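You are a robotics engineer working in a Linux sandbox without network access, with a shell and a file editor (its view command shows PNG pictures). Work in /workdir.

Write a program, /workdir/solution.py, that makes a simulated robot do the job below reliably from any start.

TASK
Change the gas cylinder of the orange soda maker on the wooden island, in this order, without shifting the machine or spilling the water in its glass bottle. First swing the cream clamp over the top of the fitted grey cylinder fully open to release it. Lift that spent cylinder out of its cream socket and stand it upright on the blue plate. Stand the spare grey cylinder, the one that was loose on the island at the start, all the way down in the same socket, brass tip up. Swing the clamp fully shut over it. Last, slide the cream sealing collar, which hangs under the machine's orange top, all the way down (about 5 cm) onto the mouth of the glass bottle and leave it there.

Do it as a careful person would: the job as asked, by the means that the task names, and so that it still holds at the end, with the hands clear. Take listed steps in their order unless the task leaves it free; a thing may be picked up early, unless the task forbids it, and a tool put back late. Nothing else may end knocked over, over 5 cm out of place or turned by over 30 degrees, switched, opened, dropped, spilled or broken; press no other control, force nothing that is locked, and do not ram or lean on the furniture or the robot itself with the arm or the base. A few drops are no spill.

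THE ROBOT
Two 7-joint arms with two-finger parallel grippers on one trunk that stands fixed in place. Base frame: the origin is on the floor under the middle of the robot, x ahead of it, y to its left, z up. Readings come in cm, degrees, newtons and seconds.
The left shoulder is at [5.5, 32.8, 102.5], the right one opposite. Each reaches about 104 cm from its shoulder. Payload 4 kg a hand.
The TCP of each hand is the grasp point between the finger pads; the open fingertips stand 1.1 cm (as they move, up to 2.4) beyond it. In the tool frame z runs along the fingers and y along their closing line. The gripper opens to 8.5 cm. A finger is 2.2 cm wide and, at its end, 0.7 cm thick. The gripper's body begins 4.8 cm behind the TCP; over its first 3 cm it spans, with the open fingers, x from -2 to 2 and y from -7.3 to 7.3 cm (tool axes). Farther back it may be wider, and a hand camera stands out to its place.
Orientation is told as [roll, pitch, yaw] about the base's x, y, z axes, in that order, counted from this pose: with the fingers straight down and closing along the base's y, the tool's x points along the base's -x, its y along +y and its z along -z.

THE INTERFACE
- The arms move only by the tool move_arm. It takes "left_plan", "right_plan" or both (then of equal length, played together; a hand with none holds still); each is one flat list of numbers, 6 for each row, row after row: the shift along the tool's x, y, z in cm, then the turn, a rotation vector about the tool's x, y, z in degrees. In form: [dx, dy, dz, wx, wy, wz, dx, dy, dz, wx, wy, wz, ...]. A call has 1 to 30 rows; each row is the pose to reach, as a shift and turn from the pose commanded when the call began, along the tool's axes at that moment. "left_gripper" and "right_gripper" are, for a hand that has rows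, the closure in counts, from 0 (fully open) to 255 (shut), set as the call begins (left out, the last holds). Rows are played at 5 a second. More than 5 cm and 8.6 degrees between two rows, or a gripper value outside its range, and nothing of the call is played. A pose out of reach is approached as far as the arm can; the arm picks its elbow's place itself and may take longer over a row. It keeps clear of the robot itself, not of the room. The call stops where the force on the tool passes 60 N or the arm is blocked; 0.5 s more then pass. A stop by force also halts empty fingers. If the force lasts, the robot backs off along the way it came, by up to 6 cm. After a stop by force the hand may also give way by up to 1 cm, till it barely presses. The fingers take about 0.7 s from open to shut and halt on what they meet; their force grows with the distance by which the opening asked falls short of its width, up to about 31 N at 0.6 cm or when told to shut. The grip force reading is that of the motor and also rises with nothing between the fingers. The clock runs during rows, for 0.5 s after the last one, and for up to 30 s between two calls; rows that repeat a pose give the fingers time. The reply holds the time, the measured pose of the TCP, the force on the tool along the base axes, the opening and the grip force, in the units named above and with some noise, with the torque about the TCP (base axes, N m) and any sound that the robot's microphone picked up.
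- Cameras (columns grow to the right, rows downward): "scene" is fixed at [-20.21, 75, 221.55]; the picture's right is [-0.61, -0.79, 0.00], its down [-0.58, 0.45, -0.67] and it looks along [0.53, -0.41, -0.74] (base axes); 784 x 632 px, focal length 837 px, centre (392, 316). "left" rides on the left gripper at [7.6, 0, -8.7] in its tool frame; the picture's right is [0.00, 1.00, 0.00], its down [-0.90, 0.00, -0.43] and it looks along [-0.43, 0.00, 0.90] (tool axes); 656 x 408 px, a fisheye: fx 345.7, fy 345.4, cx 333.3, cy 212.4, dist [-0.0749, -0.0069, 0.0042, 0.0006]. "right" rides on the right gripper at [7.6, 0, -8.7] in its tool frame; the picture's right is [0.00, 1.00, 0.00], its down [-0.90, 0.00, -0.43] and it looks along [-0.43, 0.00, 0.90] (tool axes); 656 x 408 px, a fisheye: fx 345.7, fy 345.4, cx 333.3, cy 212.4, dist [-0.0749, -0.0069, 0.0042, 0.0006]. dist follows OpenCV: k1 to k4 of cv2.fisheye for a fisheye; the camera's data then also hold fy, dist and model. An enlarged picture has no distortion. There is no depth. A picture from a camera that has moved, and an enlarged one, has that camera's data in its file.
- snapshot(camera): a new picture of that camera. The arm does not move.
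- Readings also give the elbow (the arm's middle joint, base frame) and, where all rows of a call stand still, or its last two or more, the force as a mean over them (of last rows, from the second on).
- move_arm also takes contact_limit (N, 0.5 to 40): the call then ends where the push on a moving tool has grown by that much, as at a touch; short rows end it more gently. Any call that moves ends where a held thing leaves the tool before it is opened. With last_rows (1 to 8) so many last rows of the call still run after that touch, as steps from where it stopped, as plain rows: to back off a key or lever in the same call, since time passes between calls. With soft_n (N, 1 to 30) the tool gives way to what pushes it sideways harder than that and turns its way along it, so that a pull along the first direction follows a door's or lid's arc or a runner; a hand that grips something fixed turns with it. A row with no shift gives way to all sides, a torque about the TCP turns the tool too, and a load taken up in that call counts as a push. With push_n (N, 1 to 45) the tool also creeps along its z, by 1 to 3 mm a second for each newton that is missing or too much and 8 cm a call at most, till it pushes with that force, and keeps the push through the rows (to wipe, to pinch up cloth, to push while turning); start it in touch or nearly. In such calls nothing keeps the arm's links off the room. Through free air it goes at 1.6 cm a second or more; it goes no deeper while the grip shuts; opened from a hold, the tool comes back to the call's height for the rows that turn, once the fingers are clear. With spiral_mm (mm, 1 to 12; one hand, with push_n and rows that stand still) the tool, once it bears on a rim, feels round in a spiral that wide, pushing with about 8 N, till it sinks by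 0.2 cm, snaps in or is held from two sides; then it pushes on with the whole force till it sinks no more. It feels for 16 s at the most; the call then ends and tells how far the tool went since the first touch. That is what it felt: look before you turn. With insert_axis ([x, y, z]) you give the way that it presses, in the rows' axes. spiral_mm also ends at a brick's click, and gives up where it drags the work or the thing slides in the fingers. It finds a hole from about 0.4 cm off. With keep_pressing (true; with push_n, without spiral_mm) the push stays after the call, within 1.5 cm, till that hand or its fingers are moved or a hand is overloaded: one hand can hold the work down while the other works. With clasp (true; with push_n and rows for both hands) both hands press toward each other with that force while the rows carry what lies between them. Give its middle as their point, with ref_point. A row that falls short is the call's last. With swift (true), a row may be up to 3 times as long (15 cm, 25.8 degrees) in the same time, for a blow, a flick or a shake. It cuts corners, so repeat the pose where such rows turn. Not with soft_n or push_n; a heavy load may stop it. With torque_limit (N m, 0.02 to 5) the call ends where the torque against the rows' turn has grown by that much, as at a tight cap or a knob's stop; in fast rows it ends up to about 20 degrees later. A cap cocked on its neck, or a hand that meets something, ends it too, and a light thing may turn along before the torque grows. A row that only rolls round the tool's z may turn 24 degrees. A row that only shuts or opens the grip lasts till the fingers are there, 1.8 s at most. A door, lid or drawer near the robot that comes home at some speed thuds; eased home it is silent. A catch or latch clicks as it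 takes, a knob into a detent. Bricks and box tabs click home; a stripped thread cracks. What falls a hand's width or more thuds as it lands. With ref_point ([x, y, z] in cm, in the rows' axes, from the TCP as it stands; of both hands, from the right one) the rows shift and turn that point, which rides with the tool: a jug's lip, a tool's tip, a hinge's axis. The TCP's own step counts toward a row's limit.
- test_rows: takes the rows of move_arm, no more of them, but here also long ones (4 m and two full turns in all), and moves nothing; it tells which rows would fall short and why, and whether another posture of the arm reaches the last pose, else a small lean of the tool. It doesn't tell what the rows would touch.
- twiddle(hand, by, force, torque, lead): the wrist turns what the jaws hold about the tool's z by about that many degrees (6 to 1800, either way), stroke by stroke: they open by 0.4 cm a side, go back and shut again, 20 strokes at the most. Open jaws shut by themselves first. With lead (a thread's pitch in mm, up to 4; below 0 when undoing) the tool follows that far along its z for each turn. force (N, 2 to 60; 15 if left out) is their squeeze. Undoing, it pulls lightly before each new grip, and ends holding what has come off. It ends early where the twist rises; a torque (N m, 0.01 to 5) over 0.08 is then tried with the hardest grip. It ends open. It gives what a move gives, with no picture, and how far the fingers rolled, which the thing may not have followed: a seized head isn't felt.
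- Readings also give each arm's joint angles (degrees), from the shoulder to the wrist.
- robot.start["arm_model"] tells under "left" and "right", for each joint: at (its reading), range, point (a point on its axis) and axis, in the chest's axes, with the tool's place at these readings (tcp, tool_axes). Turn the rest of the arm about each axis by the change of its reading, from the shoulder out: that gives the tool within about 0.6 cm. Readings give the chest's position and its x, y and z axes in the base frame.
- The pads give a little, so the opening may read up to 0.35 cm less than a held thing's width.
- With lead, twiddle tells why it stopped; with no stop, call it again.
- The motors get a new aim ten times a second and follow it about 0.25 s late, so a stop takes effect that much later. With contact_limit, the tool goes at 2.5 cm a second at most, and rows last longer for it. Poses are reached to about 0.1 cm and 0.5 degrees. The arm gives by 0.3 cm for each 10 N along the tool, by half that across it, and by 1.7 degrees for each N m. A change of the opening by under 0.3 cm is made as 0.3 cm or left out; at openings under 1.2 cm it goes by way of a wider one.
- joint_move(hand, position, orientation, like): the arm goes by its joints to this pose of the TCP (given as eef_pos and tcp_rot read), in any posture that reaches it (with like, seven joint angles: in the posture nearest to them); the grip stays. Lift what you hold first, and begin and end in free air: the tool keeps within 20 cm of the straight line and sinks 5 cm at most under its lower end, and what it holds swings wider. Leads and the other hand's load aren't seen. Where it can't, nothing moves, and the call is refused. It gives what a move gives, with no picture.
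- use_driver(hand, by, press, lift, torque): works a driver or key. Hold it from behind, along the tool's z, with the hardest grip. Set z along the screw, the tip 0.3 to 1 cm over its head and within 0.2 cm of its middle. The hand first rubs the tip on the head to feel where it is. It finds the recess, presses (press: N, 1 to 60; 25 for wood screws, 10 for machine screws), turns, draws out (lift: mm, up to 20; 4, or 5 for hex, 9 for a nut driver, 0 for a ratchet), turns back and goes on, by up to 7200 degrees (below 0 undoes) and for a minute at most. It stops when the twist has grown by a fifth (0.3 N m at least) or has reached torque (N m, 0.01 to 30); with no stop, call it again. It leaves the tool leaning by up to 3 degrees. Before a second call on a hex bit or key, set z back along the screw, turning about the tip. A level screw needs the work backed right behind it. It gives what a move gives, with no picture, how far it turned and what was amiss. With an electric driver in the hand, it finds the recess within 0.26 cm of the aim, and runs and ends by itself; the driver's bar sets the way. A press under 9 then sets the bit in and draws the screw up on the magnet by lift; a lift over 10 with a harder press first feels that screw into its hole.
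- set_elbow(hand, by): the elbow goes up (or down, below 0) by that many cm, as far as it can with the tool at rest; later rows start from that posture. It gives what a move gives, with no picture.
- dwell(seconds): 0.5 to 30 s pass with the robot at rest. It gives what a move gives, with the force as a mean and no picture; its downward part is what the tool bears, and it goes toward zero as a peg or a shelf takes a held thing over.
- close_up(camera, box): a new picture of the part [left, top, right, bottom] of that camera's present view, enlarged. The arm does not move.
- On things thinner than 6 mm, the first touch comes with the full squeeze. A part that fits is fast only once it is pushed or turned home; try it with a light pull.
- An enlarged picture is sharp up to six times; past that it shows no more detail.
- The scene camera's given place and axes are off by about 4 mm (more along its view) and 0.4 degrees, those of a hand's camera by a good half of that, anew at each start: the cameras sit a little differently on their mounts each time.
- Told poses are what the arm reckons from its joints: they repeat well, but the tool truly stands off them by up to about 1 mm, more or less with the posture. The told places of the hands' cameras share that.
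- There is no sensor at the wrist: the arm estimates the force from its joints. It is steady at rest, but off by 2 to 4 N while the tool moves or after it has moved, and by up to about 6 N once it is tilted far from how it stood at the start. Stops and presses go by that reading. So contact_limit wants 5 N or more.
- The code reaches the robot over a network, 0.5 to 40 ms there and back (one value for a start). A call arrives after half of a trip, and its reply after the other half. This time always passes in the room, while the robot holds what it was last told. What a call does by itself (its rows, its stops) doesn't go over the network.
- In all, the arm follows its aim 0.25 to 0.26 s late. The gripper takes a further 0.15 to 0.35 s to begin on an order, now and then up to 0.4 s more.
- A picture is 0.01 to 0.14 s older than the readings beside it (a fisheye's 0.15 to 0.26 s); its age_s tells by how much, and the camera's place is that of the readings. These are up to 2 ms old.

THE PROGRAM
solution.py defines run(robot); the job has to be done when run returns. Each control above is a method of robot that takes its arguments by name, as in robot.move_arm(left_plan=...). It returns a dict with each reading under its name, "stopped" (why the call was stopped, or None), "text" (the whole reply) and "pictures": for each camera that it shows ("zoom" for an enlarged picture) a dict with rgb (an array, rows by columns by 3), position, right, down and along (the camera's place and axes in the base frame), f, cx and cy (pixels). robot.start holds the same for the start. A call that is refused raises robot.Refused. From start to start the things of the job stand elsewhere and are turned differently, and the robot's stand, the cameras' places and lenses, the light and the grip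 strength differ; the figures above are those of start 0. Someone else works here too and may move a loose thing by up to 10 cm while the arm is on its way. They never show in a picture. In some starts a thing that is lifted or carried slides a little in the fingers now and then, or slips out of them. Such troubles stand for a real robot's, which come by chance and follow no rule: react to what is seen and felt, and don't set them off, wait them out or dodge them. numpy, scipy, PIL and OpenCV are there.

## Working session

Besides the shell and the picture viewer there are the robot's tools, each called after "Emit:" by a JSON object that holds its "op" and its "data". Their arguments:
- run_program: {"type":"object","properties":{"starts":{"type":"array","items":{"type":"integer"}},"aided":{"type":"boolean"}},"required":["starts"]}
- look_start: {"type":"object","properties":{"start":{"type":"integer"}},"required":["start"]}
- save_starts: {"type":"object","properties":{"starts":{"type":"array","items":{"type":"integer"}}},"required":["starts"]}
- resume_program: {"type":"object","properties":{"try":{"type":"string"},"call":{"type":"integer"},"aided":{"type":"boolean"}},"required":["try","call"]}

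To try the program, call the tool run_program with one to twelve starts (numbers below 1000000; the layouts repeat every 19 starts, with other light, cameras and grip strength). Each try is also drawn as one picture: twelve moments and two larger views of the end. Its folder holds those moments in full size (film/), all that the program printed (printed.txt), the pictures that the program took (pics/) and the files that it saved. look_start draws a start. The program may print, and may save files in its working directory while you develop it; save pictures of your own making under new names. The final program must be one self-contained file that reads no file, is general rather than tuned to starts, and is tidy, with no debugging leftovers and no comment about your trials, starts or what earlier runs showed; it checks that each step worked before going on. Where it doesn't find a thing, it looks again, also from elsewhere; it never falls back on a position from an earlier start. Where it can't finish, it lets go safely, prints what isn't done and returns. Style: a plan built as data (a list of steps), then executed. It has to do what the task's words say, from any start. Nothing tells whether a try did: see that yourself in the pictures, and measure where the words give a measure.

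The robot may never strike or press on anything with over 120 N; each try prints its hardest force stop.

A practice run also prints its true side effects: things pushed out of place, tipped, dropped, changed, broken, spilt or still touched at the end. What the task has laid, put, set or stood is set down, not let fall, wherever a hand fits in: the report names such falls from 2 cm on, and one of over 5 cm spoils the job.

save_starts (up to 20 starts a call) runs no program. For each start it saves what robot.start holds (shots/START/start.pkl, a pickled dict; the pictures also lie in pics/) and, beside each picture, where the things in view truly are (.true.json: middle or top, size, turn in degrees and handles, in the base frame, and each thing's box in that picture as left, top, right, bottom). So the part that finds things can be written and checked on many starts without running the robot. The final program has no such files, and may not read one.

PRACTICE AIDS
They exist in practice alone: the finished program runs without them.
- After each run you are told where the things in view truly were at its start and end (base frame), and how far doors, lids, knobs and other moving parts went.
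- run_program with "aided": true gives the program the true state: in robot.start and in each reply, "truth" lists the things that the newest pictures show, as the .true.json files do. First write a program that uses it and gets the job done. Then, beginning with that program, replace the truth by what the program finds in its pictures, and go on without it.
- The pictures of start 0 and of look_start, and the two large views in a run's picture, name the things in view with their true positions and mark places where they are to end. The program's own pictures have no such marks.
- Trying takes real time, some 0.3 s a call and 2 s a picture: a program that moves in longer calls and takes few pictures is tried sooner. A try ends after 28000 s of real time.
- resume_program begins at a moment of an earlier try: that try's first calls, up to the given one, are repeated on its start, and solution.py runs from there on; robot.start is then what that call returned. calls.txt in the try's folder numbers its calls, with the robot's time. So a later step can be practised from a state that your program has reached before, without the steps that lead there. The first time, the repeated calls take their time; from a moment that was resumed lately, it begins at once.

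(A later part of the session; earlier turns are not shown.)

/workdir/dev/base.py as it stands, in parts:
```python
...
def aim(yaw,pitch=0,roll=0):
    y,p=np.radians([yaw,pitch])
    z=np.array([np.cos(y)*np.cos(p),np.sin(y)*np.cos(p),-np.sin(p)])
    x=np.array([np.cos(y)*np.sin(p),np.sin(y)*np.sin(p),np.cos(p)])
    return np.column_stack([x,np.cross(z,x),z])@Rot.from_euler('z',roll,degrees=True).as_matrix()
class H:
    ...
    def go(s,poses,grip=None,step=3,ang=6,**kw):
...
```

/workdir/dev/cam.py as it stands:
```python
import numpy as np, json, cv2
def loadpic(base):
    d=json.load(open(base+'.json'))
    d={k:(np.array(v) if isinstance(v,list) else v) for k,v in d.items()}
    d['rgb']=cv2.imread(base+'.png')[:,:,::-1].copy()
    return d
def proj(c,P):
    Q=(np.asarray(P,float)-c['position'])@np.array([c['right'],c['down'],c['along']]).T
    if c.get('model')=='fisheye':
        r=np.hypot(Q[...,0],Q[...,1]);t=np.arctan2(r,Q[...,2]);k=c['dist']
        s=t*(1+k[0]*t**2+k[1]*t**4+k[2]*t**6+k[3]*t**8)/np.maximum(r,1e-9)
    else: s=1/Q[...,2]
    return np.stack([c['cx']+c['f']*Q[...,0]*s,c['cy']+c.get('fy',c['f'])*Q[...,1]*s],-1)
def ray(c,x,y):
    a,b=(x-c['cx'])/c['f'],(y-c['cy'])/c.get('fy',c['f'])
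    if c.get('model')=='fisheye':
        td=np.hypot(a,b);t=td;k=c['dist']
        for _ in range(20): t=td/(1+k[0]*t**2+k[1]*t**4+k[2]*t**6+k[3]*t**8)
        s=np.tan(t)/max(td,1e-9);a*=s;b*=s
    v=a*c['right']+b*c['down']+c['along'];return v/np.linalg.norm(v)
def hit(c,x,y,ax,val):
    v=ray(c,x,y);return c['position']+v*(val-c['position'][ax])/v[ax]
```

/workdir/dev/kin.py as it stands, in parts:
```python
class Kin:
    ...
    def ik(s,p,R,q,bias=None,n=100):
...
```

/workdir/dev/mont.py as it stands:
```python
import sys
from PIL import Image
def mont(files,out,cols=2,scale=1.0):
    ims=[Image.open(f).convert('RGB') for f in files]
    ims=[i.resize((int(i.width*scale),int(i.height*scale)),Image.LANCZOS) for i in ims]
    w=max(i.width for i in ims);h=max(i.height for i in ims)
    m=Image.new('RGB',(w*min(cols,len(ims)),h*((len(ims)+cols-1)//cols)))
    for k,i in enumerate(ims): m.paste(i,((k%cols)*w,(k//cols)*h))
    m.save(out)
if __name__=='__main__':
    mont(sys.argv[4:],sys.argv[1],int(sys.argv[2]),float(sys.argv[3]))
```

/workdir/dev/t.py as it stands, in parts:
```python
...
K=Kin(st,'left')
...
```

```bash
cd /workdir; cat runs/007_start0/printed.txt | sed "s/('de plate'[^)]*), //; s/, None)/)/g; s/('a carafe'.*//; s/ None \[\]//; s/'//g; s/  */ /g" | cut -c1-190 | head -100
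```

```text
jm 12.8 [ 65.7 22.1 128.5] F [1.3, 2.2, 0.5] T [-0.04, 0.35, -0.76] gap 8.51 0.0 [ 28. 6. -0. 104. -81. -38. 71.]
 [(er clamp, -0.0), (cylinder, [83.2, 28.6, 107.8], 0), (cylinder, [75.7, 2.4, 106.0], 0), (ing head, 0.06), (da maker, [83.2, 35.5, 107.7], 0), 
 [(er clamp, -0.0), (cylinder, [83.2, 28.6, 107.8], 0), (cylinder, [75.7, 2.4, 106.0], 0), (ing head, 0.06), (da maker, [83.2, 35.5, 107.7], 0), 
under 16.4 [ 81.8 24.9 121.7] F [0.8, -0.3, 1.8] T [0.08, 0.53, -0.55] gap 0.0 22.6 [ 19. 27. 4. 88. -63. -27. 54.]
 [(er clamp, 0.0), (cylinder, [83.2, 28.6, 107.8], 0), (cylinder, [75.7, 2.4, 106.0], 0), (ing head, 0.06), (da maker, [83.2, 35.5, 107.7], 0), 
ph5 17.8 [ 81.7 24.8 122.6] F [1.1, -0.6, -0.8] T [0.02, 0.48, -0.73] gap 0.0 22.7 [ 19. 26. 5. 87. -67. -27. 57.]
ph10 19.1 [ 81.7 24.7 123.1] F [1.6, -0.1, -0.4] T [0.06, 0.25, -0.64] gap 0.0 21.7 [ 20. 26. 5. 86. -70. -26. 61.]
ph15 20.4 [ 81.7 24.6 123.7] F [1.0, -1.3, -0.4] T [0.05, 0.31, -0.64] gap 0.0 21.7 [ 20. 26. 5. 86. -70. -26. 61.]
ph20 21.7 [ 81.7 24.5 124.3] F [1.2, 0.5, 0.1] T [0.03, 0.31, -0.72] gap 0.0 22.8 [ 20. 26. 6. 85. -73. -26. 64.]
 [(er clamp, 19.8), (cylinder, [83.2, 28.6, 107.8], 0), (cylinder, [75.7, 2.4, 106.0], 0), (ing head, 0.06), (da maker, [83.2, 35.5, 107.7], 0), 
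ph30 23.3 [ 81.8 24.5 125.5] F [0.3, -0.4, -0.8] T [0.15, 0.17, -0.64] gap 0.0 21.9 [ 20. 25. 6. 83. -78. -24. 70.]
ph45 25.0 [ 81.8 24.9 127.4] F [2.1, -0.3, -0.7] T [0.01, 0.29, -0.59] gap 0.0 21.8 [ 20. 24. 6. 81. -83. -24. 75.]
ph60 26.9 [ 81.7 25.9 129.2] F [1.4, -0.6, -0.1] T [0.11, 0.41, -0.58] gap 0.0 22.2 [ 18. 23. 5. 79. -90. -22. 83.]
 [(er clamp, 58.0), (cylinder, [83.2, 28.6, 107.8], 0), (cylinder, [75.7, 2.4, 106.0], 0), (ing head, 0.05), (da maker, [83.2, 35.5, 107.7], 0), 
ph75 28.9 [ 81.7 27.3 130.7] F [1.3, -1.1, -0.6] T [0.08, 0.3, -0.5] gap 0.0 22.1 [ 16. 22. 5. 78. -93. -21. 88.]
ph90 30.8 [ 81.7 29.3 131.7] F [1.6, -0.4, 0.6] T [0.17, 0.43, -0.55] gap 0.0 22.3 [ 13. 22. 3. 76. -99. -20. 94.]
 [(er clamp, 100.0), (cylinder, [83.2, 28.6, 107.8], 0), (cylinder, [75.7, 2.4, 106.0], 0), (ing head, 0.05), (da maker, [83.2, 35.5, 107.7], 0), 
ph95 32.1 [ 81.8 29.8 132. ] F [2.3, -0.4, 0.5] T [0.11, 0.41, -0.48] gap 0.0 22.6 [ 12. 21. 3. 77. -99. -19. 94.]
 [(er clamp, 100.0), (cylinder, [83.2, 28.6, 107.8], 0), (cylinder, [75.7, 2.4, 106.0], 0), (ing head, 0.05), (da maker, [83.2, 35.5, 107.7], 0), 
ph100 33.5 [ 81.7 30.4 132.2] F [0.7, -0.3, 0.1] T [0.06, 0.34, -0.53] gap 0.0 22.0 [ 12. 21. 3. 77. -99. -18. 96.]
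 [(er clamp, 100.0), (cylinder, [83.2, 28.6, 107.8], 0), (cylinder, [75.7, 2.4, 106.0], 0), (ing head, 0.05), (da maker, [83.2, 35.5, 107.7], 0), 
ph103 34.6 [ 81.8 30.6 132.4] F [1.4, -2.3, 1.1] T [0.1, 0.3, -0.54] gap 0.0 22.0 [ 11. 21. 2. 76. -101. -19. 97.]
 [(er clamp, 100.0), (cylinder, [83.2, 28.6, 107.8], 0), (cylinder, [75.7, 2.4, 106.0], 0), (ing head, 0.05), (da maker, [83.2, 35.5, 107.7], 0), 
 [(er clamp, 100.0), (cylinder, [83.2, 28.6, 107.8], 0), (cylinder, [75.7, 2.4, 106.0], 0), (ing head, 0.05), (da maker, [83.2, 35.5, 107.7], 0), 
pre 38.0 [ 71.4 17.9 120.9] F [-0.3, -1.5, 1.6] T [0.12, 0.47, -0.34] gap 8.47 0.1 [ 41. 40. 1. 76. -87. -82. 64.]
 [(er clamp, 100.0), (cylinder, [83.2, 28.6, 107.8], 0), (cylinder, [75.7, 2.4, 106.0], 0), (ing head, 0.05), (da maker, [83.2, 35.5, 107.7], 0), 
 [(er clamp, 100.0), (cylinder, [83.2, 28.6, 107.8], 0), (cylinder, [75.7, 2.4, 106.0], 0), (ing head, 0.05), (da maker, [83.2, 35.5, 107.7], 0), 
at 42.3 [ 83.2 28.6 112.9] F [-0.8, -1.7, 0.3] T [0.17, 0.3, -0.26] gap 8.47 0.1 [ 27. 51. 5. 70. -80. -68. 57.]
 [(er clamp, 100.0), (cylinder, [83.2, 28.6, 107.8], 0), (cylinder, [75.7, 2.4, 106.0], 0), (ing head, 0.05), (da maker, [83.2, 35.5, 107.7], 0), 
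grip 44.4 [ 83.2 28.6 112.9] F [-1.3, -1.7, 1.8] T [0.12, 0.17, -0.33] gap 5.97 30.9 [ 27. 51. 5. 70. -80. -68. 56.]
 [(er clamp, 100.0), (cylinder, [83.2, 28.6, 107.8], 0), (cylinder, [75.7, 2.4, 106.0], 0), (ing head, 0.05), (da maker, [83.2, 35.5, 107.7], 0), 
lift 47.9 [ 83.2 28.6 117.3] F [0.1, -0.7, -11.9] T [0.12, 0.24, -0.38] gap 5.97 30.7 [ 27. 48. 4. 68. -82. -67. 63.]
 [(er clamp, 100.0), (cylinder, [83.2, 28.7, 112.2], 0), (cylinder, [75.7, 2.4, 106.0], 0), (ing head, 0.05), (da maker, [83.2, 35.5, 107.7], 0), 
out 49.9 [ 75.8 21.9 117.3] F [1.6, -1.0, -12.3] T [0.23, 0.19, -0.05] gap 5.97 30.9 [ 36. 44. 3. 76. -84. -76. 60.]
over 56.4 [ 40.4 31.9 114.6] F [-0.8, -1.8, -10.5] T [0.07, 0.16, -0.06] gap 5.93 29.6 [ 58. 32. 16. 107. -122. -107. 39.]
 [(er clamp, 100.0), (cylinder, [40.5, 31.8, 109.2], 0), (cylinder, [75.7, 2.4, 106.0], 0), (ing head, 0.05), (da maker, [83.2, 35.5, 107.7], 0)]
rest 57.5 [ 40.4 32.1 114.8] F [-1.1, -2.3, -11.6] T [0.18, 0.07, -0.18] gap 5.93 29.8 [ 58. 32. 16. 107. -122. -107. 39.]
down 61.5 [ 40.4 32. 111.9] F [0.3, -2.7, -10.7] T [0.24, 0.17, 0.09] gap 5.93 29.8 [ 58. 35. 16. 109. -124. -104. 36.] stopped in row 17 (left hand): the force on the tool changed by as muc
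 [(er clamp, 100.0), (cylinder, [40.4, 31.9, 106.5], 0), (cylinder, [75.7, 2.4, 106.0], 0), (ing head, 0.05), (da maker, [83.2, 35.5, 107.7], 0)]
open 64.0 [ 40.4 32. 111.9] F [-0.2, -2.1, 0.2] T [0.16, 0.17, -0.01] gap 8.51 0.2 [ 58. 35. 16. 109. -124. -104. 36.]
 [(er clamp, 100.0), (cylinder, [40.5, 31.9, 106.5], 0), (cylinder, [75.7, 2.4, 106.0], 0), (ing head, 0.05), (da maker, [83.2, 35.5, 107.7], 0)]
back 65.4 [ 38.7 23.1 111.9] F [-1.4, -1.2, -0.2] T [0.22, 0.26, -0.18] gap 8.51 0.1 [ 71. 42. 24. 97. -132. -109. 43.]
 [(er clamp, 100.0), (cylinder, [40.5, 31.9, 106.5], 0), (cylinder, [75.7, 2.4, 106.0], 0), (ing head, 0.05)]
pre 69.1 [ 65.6 3.1 111.2] F [1.2, -0.2, -0.2] T [0.1, 0.16, -0.76] gap 8.51 0.0 [ 59. 34. 22. 116. -42. -57. 11.]
 [(er clamp, 100.0), (cylinder, [40.5, 31.9, 106.5], 0), (cylinder, [75.7, 2.4, 106.0], 0), (ing head, 0.05), (da maker, [83.2, 35.5, 107.7], 0), 
at 72.0 [ 75.8 2.5 111. ] F [1.3, -1.1, 0.8] T [-0.05, 0.41, -0.58] gap 8.51 0.1 [ 50. 42. 23. 99. -37. -48. 10.]
 [(er clamp, 100.0), (cylinder, [40.5, 31.9, 106.5], 0), (cylinder, [75.7, 2.4, 106.0], 0), (ing head, 0.05), (da maker, [83.2, 35.5, 107.7], 0), 
grip 74.2 [ 75.7 2.4 111. ] F [0.1, 0.0, 0.8] T [0.09, 0.49, -0.78] gap 5.97 30.5 [ 50. 41. 23. 99. -37. -47. 11.]
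 [(er clamp, 100.0), (cylinder, [40.5, 31.9, 106.5], 0), (cylinder, [75.7, 2.4, 106.0], 0), (ing head, 0.05), (da maker, [83.2, 35.5, 107.7], 0), 
lift 76.4 [ 75.7 2.3 113.4] F [1.6, -2.1, 2.5] T [-0.05, 0.26, -0.92] gap 5.97 31.0 [ 51. 39. 24. 98. -39. -45. 13.]
 [(er clamp, 100.0), (cylinder, [40.5, 31.9, 106.5], 0), (cylinder, [75.7, 2.2, 106.0], 0), (ing head, 0.05), (da maker, [83.2, 35.5, 107.7], 0), 
over 83.4 [ 83.2 28.6 117.3] F [-0.5, -2.3, -11.5] T [0.24, 0.05, -0.21] gap 5.97 29.4 [ 41. 51. 34. 69. -99. -52. 62.]
 [(er clamp, 100.0), (cylinder, [40.5, 31.9, 106.5], 0), (cylinder, [81.4, 27.1, 110.2], 18), (ing head, 0.05), (da maker, [83.2, 35.5, 107.7], 0), 
down 87.1 [ 83.2 28.6 115. ] F [0.2, -0.8, -6.1] T [0.0, 0.33, -0.25] gap 5.97 29.9 [ 41. 52. 33. 70. -99. -52. 59.] stopped in row 16 (left hand): the force on the tool changed by as much a
 [(er clamp, 100.0), (cylinder, [40.5, 31.9, 106.5], 0), (cylinder, [81.3, 26.9, 107.9], 20), (ing head, 0.05), (da maker, [83.2, 35.5, 107.7], 0), 
open 90.6 [ 83.2 28.6 114.9] F [1.2, -1.6, 0.9] T [0.02, 0.42, -0.1] gap 8.47 0.0 [ 41. 52. 34. 70. -98. -53. 59.] None [heard: thud]
 [(er clamp, 100.0), (cylinder, [40.5, 31.9, 106.5], 0), (cylinder, [165.3, -50.2, 3.0], 90), (ing head, 0.05), (da maker, [83.3, 35.4, 107.7], 0), 
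back 92.0 [ 75. 21.3 114.9] F [0.4, -0.6, 1.0] T [0.07, 0.42, -0.27] gap 8.47 0.0 [ 52. 48. 32. 79. -99. -62. 56.]
 [(er clamp, 100.0), (cylinder, [40.5, 31.9, 106.5], 0), (cylinder, [200.1, -75.9, 3.0], 90), (ing head, 0.05), (da maker, [83.3, 35.4, 107.7], 0), 
 [(er clamp, 100.0), (cylinder, [40.5, 31.9, 106.5], 0), (cylinder, [241.1, -106.0, 3.0], 90), (ing head, 0.05), (da maker, [83.3, 35.4, 107.7], 0), 
behind 99.7 [ 81.8 35.8 131.2] F [1.6, 1.1, 0.7] T [0.0, 0.34, -0.91] gap 0.0 22.2 [ 40. 34. 76. 82. -106. 35. 77.]
ph90 101.6 [ 81.7 33.7 131.9] F [1.1, 1.5, 0.9] T [0.12, 0.41, -0.77] gap 0.0 22.3 [ 43. 34. 78. 81. -104. 34. 74.]
ph75 103.3 [ 81.8 31.9 131.8] F [1.4, 0.7, 0.8] T [-0.05, 0.48, -0.87] gap 0.0 22.3 [ 45. 34. 78. 81. -102. 32. 71.]
ph60 105.0 [ 81.7 30.3 131.7] F [1.3, 1.1, 1.4] T [0.1, 0.46, -0.79] gap 0.0 22.5 [ 47. 34. 78. 81. -101. 30. 70.]
 [(er clamp, 62.5), (cylinder, [40.5, 31.9, 106.5], 0), (cylinder, [241.1, -106.0, 3.0], 90), (ing head, 0.05), (da maker, [83.3, 35.4, 107.7], 0), 
ph45 106.8 [ 81.7 28.7 130.9] F [2.3, 0.0, 0.1] T [-0.01, 0.27, -0.81] gap 0.0 23.1 [ 49. 35. 78. 82. -103. 28. 72.]
ph30 108.7 [ 81.7 27.1 129.6] F [2.6, 0.1, 0.1] T [0.0, 0.25, -0.74] gap 0.0 22.9 [ 51. 36. 79. 84. -106. 28. 73.]
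ph20 110.2 [ 81.7 26.4 128.5] F [1.1, 0.8, 0.6] T [-0.02, 0.33, -0.83] gap 0.0 23.1 [ 52. 37. 79. 85. -109. 27. 76.]
 [(er clamp, 21.2), (cylinder, [40.5, 31.9, 106.5], 0), (cylinder, [241.1, -106.0, 3.0], 90), (ing head, 0.05), (da maker, [83.3, 35.4, 107.7], 0), 
ph15 111.6 [ 81.7 26. 127.9] F [1.1, 0.2, 2.0] T [-0.04, 0.47, -0.63] gap 0.0 22.7 [ 53. 38. 79. 86. -111. 26. 76.]
ph10 112.9 [ 81.8 25.8 127.3] F [0.9, 1.4, 1.3] T [0.14, 0.48, -0.84] gap 0.0 23.3 [ 53. 38. 79. 86. -112. 27. 77.]
ph5 114.2 [ 81.7 25.5 126.6] F [2.2, 0.4, 0.9] T [-0.08, 0.41, -0.66] gap 0.0 22.9 [ 54. 40. 80. 87. -115. 27. 80.]
 [(er clamp, 2.5), (cylinder, [40.5, 31.9, 106.5], 0), (cylinder, [241.1, -106.0, 3.0], 90), (ing head, 0.05), (da maker, [83.3, 35.4, 107.7], 0), 
ph2 115.3 [ 81.8 25.4 126.2] F [1.5, -0.7, 3.2] T [-0.01, 0.41, -0.75] gap 0.0 23.0 [ 53. 40. 80. 88. -117. 28. 81.]
 [(er clamp, 2.0), (cylinder, [40.5, 31.9, 106.5], 0), (cylinder, [241.1, -106.0, 3.0], 90), (ing head, 0.05), (da maker, [83.3, 35.4, 107.7], 0), 
ph0 116.5 [ 81.7 25.4 126. ] F [2.0, -1.0, 6.1] T [0.03, 0.46, -0.72] gap 0.0 20.8 [ 54. 40. 80. 88. -117. 28. 81.] None [heard: click]
 [(er clamp, 0.2), (cylinder, [40.5, 31.9, 106.5], 0), (cylinder, [241.1, -106.0, 3.0], 90), (ing head, 0.04), (da maker, [83.3, 35.4, 107.7], 0), 
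ph-2 117.6 [ 81.7 25.4 126. ] F [2.6, -0.5, 10.3] T [0.01, 0.35, -0.88] gap 0.0 20.3 [ 54. 41. 81. 88. -118. 28. 82.]
 [(er clamp, -0.0), (cylinder, [40.5, 31.9, 106.5], 0), (cylinder, [241.1, -106.0, 3.0], 90), (ing head, 0.04), (da maker, [83.3, 35.4, 107.7], 0), 
 [(er clamp, -0.0), (cylinder, [40.5, 31.9, 106.5], 0), (cylinder, [241.1, -106.0, 3.0], 90), (ing head, 0.04), (da maker, [83.3, 35.4, 107.7], 0), 
pre 123.5 [ 71.3 53.6 128.7] F [1.8, 0.4, 0.0] T [0.03, 0.29, -0.84] gap 0.0 22.6 [ -10. 36. 62. 64. -101. 90. 84.]
 [(er clamp, -0.0), (cylinder, [40.5, 31.9, 106.5], 0), (cylinder, [241.1, -106.0, 3.0], 90), (ing head, 0.04), (da maker, [83.3, 35.4, 107.7], 0), 
over 127.8 [ 82.3 48.4 120.2] F [1.4, 0.8, 0.0] T [-0.14, 0.22, -0.75] gap 0.0 22.4 [ -4. 46. 59. 62. -108. 78. 86.]
 [(er clamp, -0.0), (cylinder, [40.5, 31.9, 106.5], 0), (cylinder, [241.1, -106.0, 3.0], 90), (ing head, 0.04), (da maker, [83.3, 35.4, 107.7], 0), 
h119 129.3 [ 82.4 48.4 119.8] F [1.8, 1.3, 5.3] T [-0.09, 0.13, -0.74] gap 0.0 22.5 [ -4. 46. 58. 63. -108. 78. 87.]
h118 131.0 [ 82.3 48.4 118.8] F [5.0, 2.4, 10.7] T [-0.07, 0.17, -0.77] gap 0.0 22.8 [ -3. 46. 58. 65. -109. 78. 90.]
h117 132.8 [ 82.3 48.4 117.3] F [6.2, 5.0, 10.0] T [-0.17, -0.03, -0.89] gap 0.0 23.1 [ -4. 47. 57. 65. -109. 78. 90.]
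h116 134.3 [ 82.4 48.4 116.3] F [5.9, 4.0, 9.8] T [-0.12, -0.03, -0.83] gap 0.0 22.8 [ -3. 47. 57. 67. -109. 78. 92.]
h115 135.8 [ 82.3 48.3 115.2] F [8.0, 4.6, 9.5] T [-0.07, 0.15, -0.76] gap 0.0 22.9 [ -3. 48. 58. 68. -110. 78. 94.]
 [(er clamp, -0.0), (cylinder, [40.5, 31.9, 106.5], 0), (cylinder, [241.1, -106.0, 3.0], 90), (ing head, 4.67), (da maker, [83.3, 35.4, 107.7], 0), 
h114.4 137.2 [ 82.4 48.3 114.7] F [6.6, 5.0, 10.0] T [-0.05, 0.25, -0.85] gap 0.0 22.9 [ -3. 49. 57. 69. -111. 78. 94.] None [heard: click]
 [(er clamp, -0.0), (cylinder, [40.5, 31.9, 106.5], 0), (cylinder, [241.1, -106.0, 3.0], 90), (ing head, 5.22), (da maker, [83.3, 35.4, 107.7], 0), 
h114 138.3 [ 82.4 48.3 114.6] F [9.2, 5.6, 12.2] T [0.06, 0.21, -0.82] gap 0.0 22.4 [ -3. 49. 57. 69. -111. 78. 95.]
 [(er clamp, -0.0), (cylinder, [40.5, 31.9, 106.5], 0), (cylinder, [241.1, -106.0, 3.0], 90), (ing head, 5.3), (da maker, [83.3, 35.4, 107.7], 0), 
h113.7 139.6 [ 82.4 48.3 114.6] F [11.1, 6.6, 16.6] T [0.02, -0.03, -0.8] gap 0.0 22.7 [ -3. 49. 57. 69. -111. 78. 95.]
 [(er clamp, -0.0), (cylinder, [40.5, 31.9, 106.5], 0), (cylinder, [241.1, -106.0, 3.0], 90), (ing head, 5.3), (da maker, [83.3, 35.4, 107.7], 0), 
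 [(er clamp, -0.0), (cylinder, [40.5, 31.9, 106.5], 0), (cylinder, [241.1, -106.0, 3.0], 90), (ing head, 5.3), (da maker, [83.3, 35.4, 107.7], 0), 
 [(er clamp, -0.0), (cylinder, [40.5, 31.9, 106.5], 0), (cylinder, [241.1, -106.0, 3.0], 90), (ing head, 5.3), (da maker, [83.3, 35.4, 107.7], 0), 
```

View /workdir/runs/007_start0/film.png

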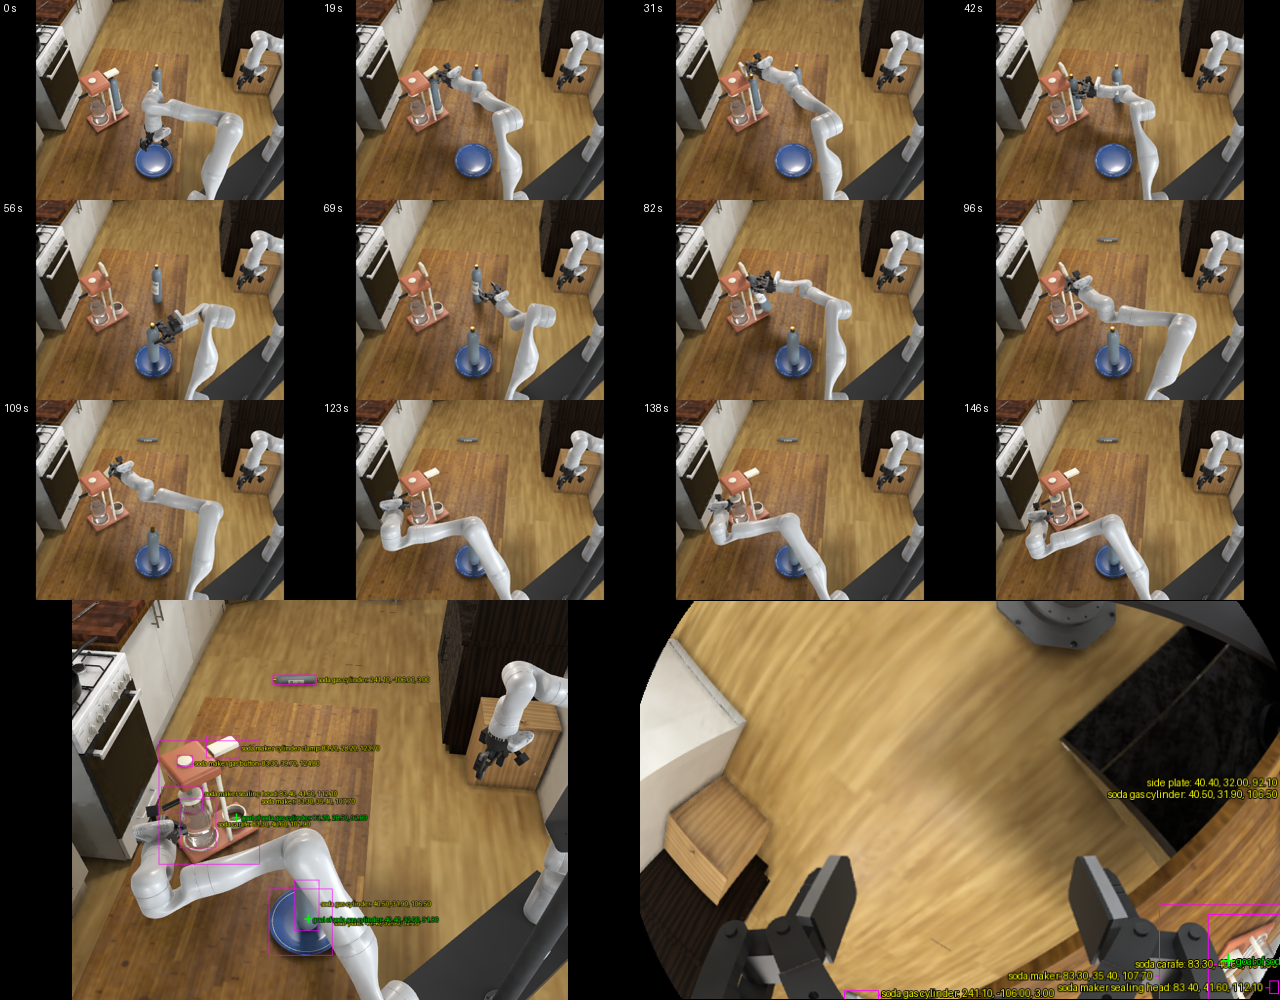

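```bash
cd /workdir/runs/007_start0; ls pics/*.png | xargs -n1 basename | tr '\n' ' '; grep -n "stopped" printed.txt | cut -c100-400; cd pics; f=($(ls *_left.png)); python3 ../../../dev/mont.py /workdir/v/a.png 3 0.8 ${f[1]} ${f[2]} ${f[3]} ${f[11]} ${f[12]} ${f[13]} ${f[14]} ${f[19]} ${f[20]} ${f[22]} ${f[23]} ${f[24]}; echo ${f[@]}
```

```text
000_left.png 000_right.png 000_scene.png 004_left.png 006_left.png 008_left.png 014_left.png 019_left.png 023_left.png 025_left.png 027_left.png 029_left.png 032_left.png 034_left.png 036_left.png 039_left.png 041_left.png 044_left.png 048_left.png 052_left.png 054_left.png 056_left.png 059_left.png 061_left.png 064_left.png 066_left.png 070_left.png 073_left.png 075_left.png 077_left.png 080_left.png 086_left.png 091_left.png 095_left.png 098_left.png 100_left.png 102_left.png 104_left.png 107_left.png 109_left.png 116_left.png 118_left.png 121_left.png 123_left.png 125_left.png 127_left.png 5.   16.  109. -124. -104.   36.] stopped in row 17 (left hand): the force on the tool changed by as much as was asked; the commanded pose now lies on the row's line, as far along as the tool got ["stopped in row 17 (left hand): the force on the tool changed by as much as was asked; the commanded pos
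 33.  70. -99. -52.  59.] stopped in row 16 (left hand): the force on the tool changed by as much as was asked; the commanded pose now lies on the row's line, as far along as the tool got ["stopped in row 16 (left hand): the force on the tool changed by as much as was asked; the commanded pose now li
000_left.png 004_left.png 006_left.png 008_left.png 014_left.png 019_left.png 023_left.png 025_left.png 027_left.png 029_left.png 032_left.png 034_left.png 036_left.png 039_left.png 041_left.png 044_left.png 048_left.png 052_left.png 054_left.png 056_left.png 059_left.png 061_left.png 064_left.png 066_left.png 070_left.png 073_left.png 075_left.png 077_left.png 080_left.png 086_left.png 091_left.png 095_left.png 098_left.png 100_left.png 102_left.png 104_left.png 107_left.png 109_left.png 116_left.png 118_left.png 121_left.png 123_left.png 125_left.png 127_left.png
```

View /workdir/v/a.png

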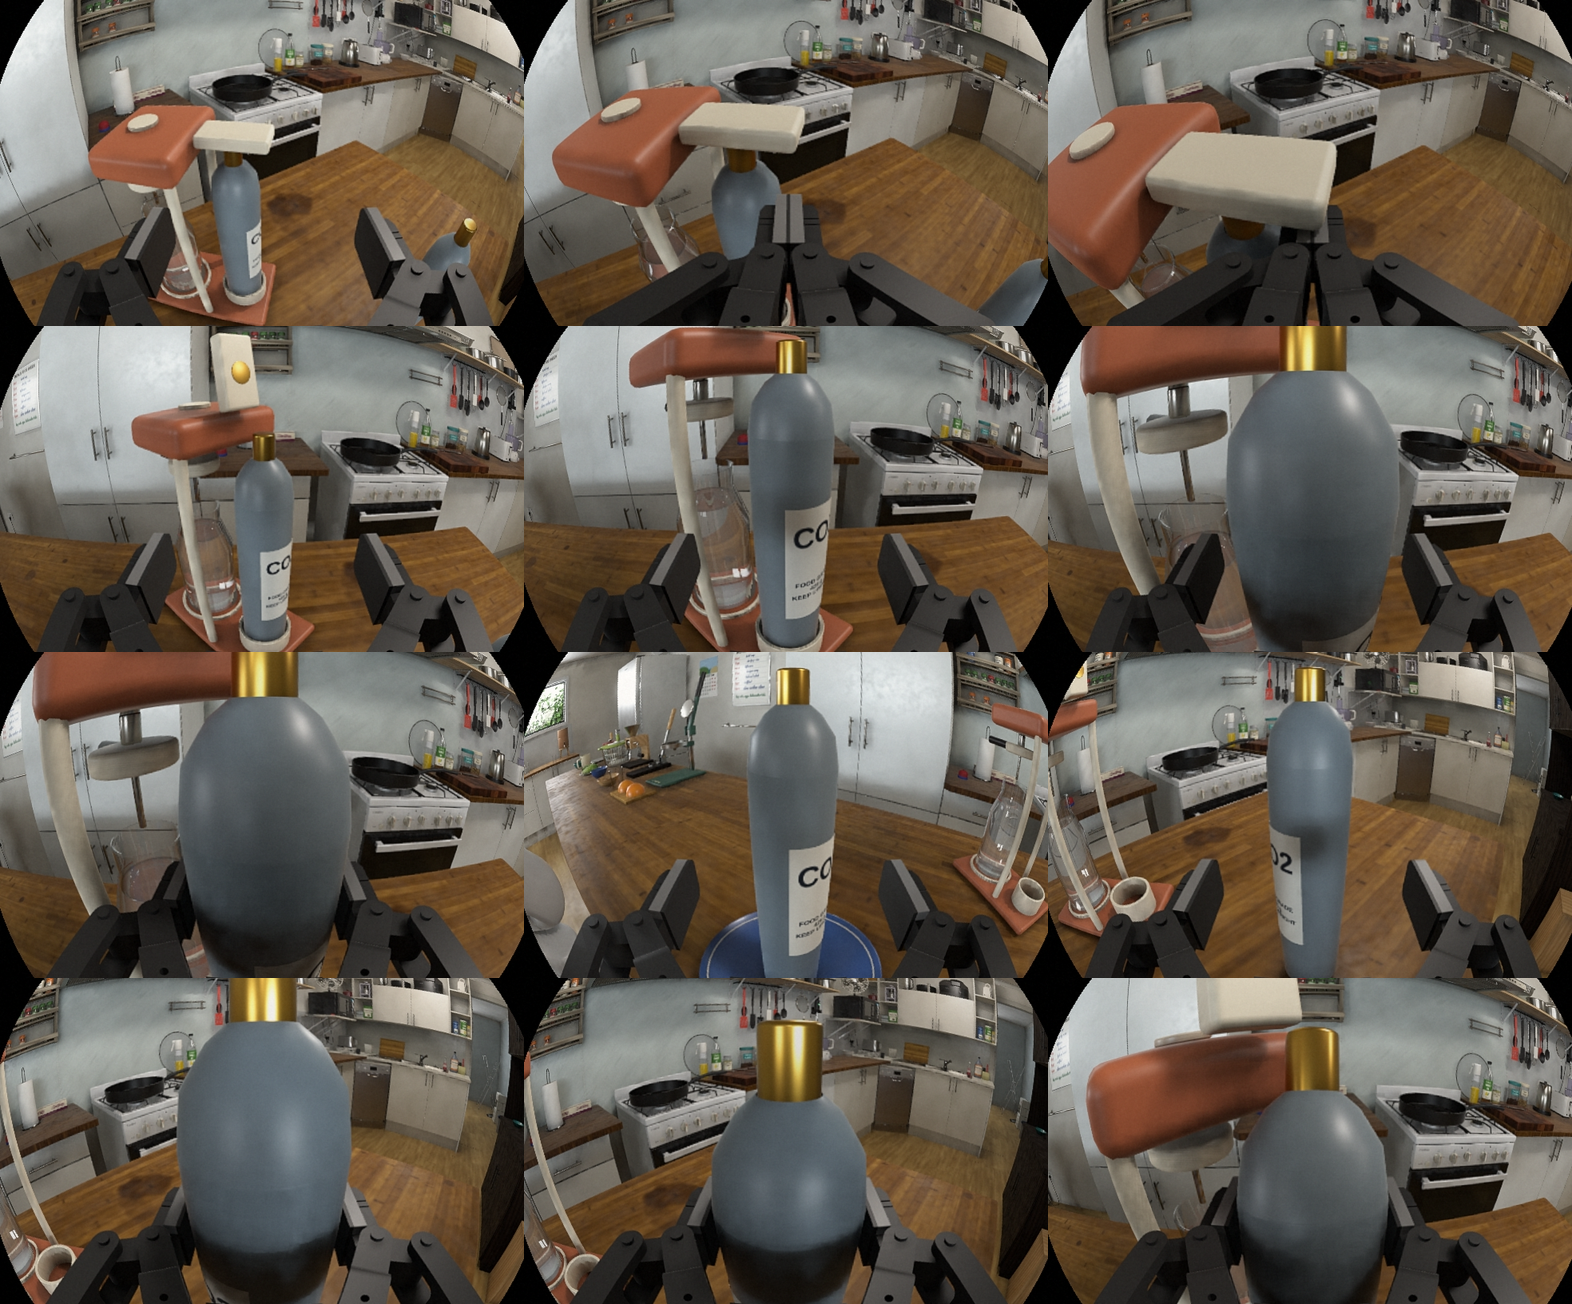

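```bash
cd /workdir; cat > dev/slip.py <<'E'
def run(robot):
    np.set_printoptions(precision=2,suppress=True,linewidth=150)
    A=H(robot,'left');K=Kin(robot.start,'left')
    def cyl(d):
        c=[t for t in d['truth'] if 'gas cyl' in t['name']]
        return min(c,key=lambda t:t['centre'][1])
    last=[None]
    def show(tag,force=False):
        d=A.d;c=cyl(d);rel=A.R.T@(np.array(c['centre'])-A.p)
        extra=[l for l in d['text'].split('\n') if not l.startswith(('left_','right_','chest','time','left joints'))]
        if force or extra or last[0] is None or np.abs(rel-last[0]).max()>.25:
            print(tag,d['time'],A.p,'rel',rel,'tilt',c['tilt'],'foot',c['foot_top_z'][0],'F',d['left_ft_force'],d['left_finger_gap'],d['left_finger_force'],str(extra)[:100]);last[0]=rel
    def jm(p,R):
        qq,e=K.ik(np.array(p,float),R,[0,30,0,110,0,-50,0],lambda q:np.array([0,0,-q[2],0,0,0,0]))
        A.jm(p,R,qq)
    R=aim(-20,0);z=R[:,2]
    g=np.array(cyl(robot.start)['centre'])*[1,1,0]+[0,0,110];print('start',g)
    A.go([(A.p+[0,0,8],A.R)])
    jm(g-20*z+[0,0,20],aim(-20,20))
    for rep in range(2):
        A.go([(g-14*z,R)]);d=robot.snapshot(camera='scene');g=np.array(cyl(d)['centre'])*[1,1,0]+[0,0,110];print('now',g,cyl(d)['tilt'])
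        if cyl(d)['tilt']>3:return
        A.go([(g-14*z,R)]);d=robot.snapshot(camera='left');g2=np.array(cyl(d)['centre'])*[1,1,0]+[0,0,110]
        A.go([(g-7*z,R)],step=1);d=robot.snapshot(camera='left');print('now',cyl(d)['centre'])
        if np.linalg.norm(np.array(cyl(d)['centre'])[:2]-g[:2])>1:
            A.go([(g-16*z,R)],step=1);g=np.array(cyl(d)['centre'])*[1,1,0]+[0,0,110];A.go([(g-14*z,R)])
        A.go([(g,R)]*2,step=1);show('at',1)
        A.go([(g,R)]*6,grip=255)
        for h in [1,2,3,4,5,6]:
            A.go([(g+[0,0,h],R)],step=.5);show('lift',h==6)
        for k in [1,2,3,4,3,2,1,0]*2:
            A.go([(g+[-2*k,3*k,6],R)],step=1);show('carry')
            if A.d['left_finger_gap']<5.5 or A.d['left_ft_force'][2]>-5:break
        show('end',1)
        if A.d['left_ft_force'][2]<-5: A.go([(A.p+[0,0,-7],R)],step=.3,contact_limit=6);show('down',1)
        A.go([(A.p,A.R)]*6,grip=0);show('open',1)
        A.go([(A.p-14*z,R)]);g=np.array(cyl(A.d)['centre'])*[1,1,0]+[0,0,110]
        if cyl(A.d)['tilt']>3:return
E
cat dev/base.py dev/kin.py dev/cam.py dev/slip.py > solution.py
```

```text
(no output)
```

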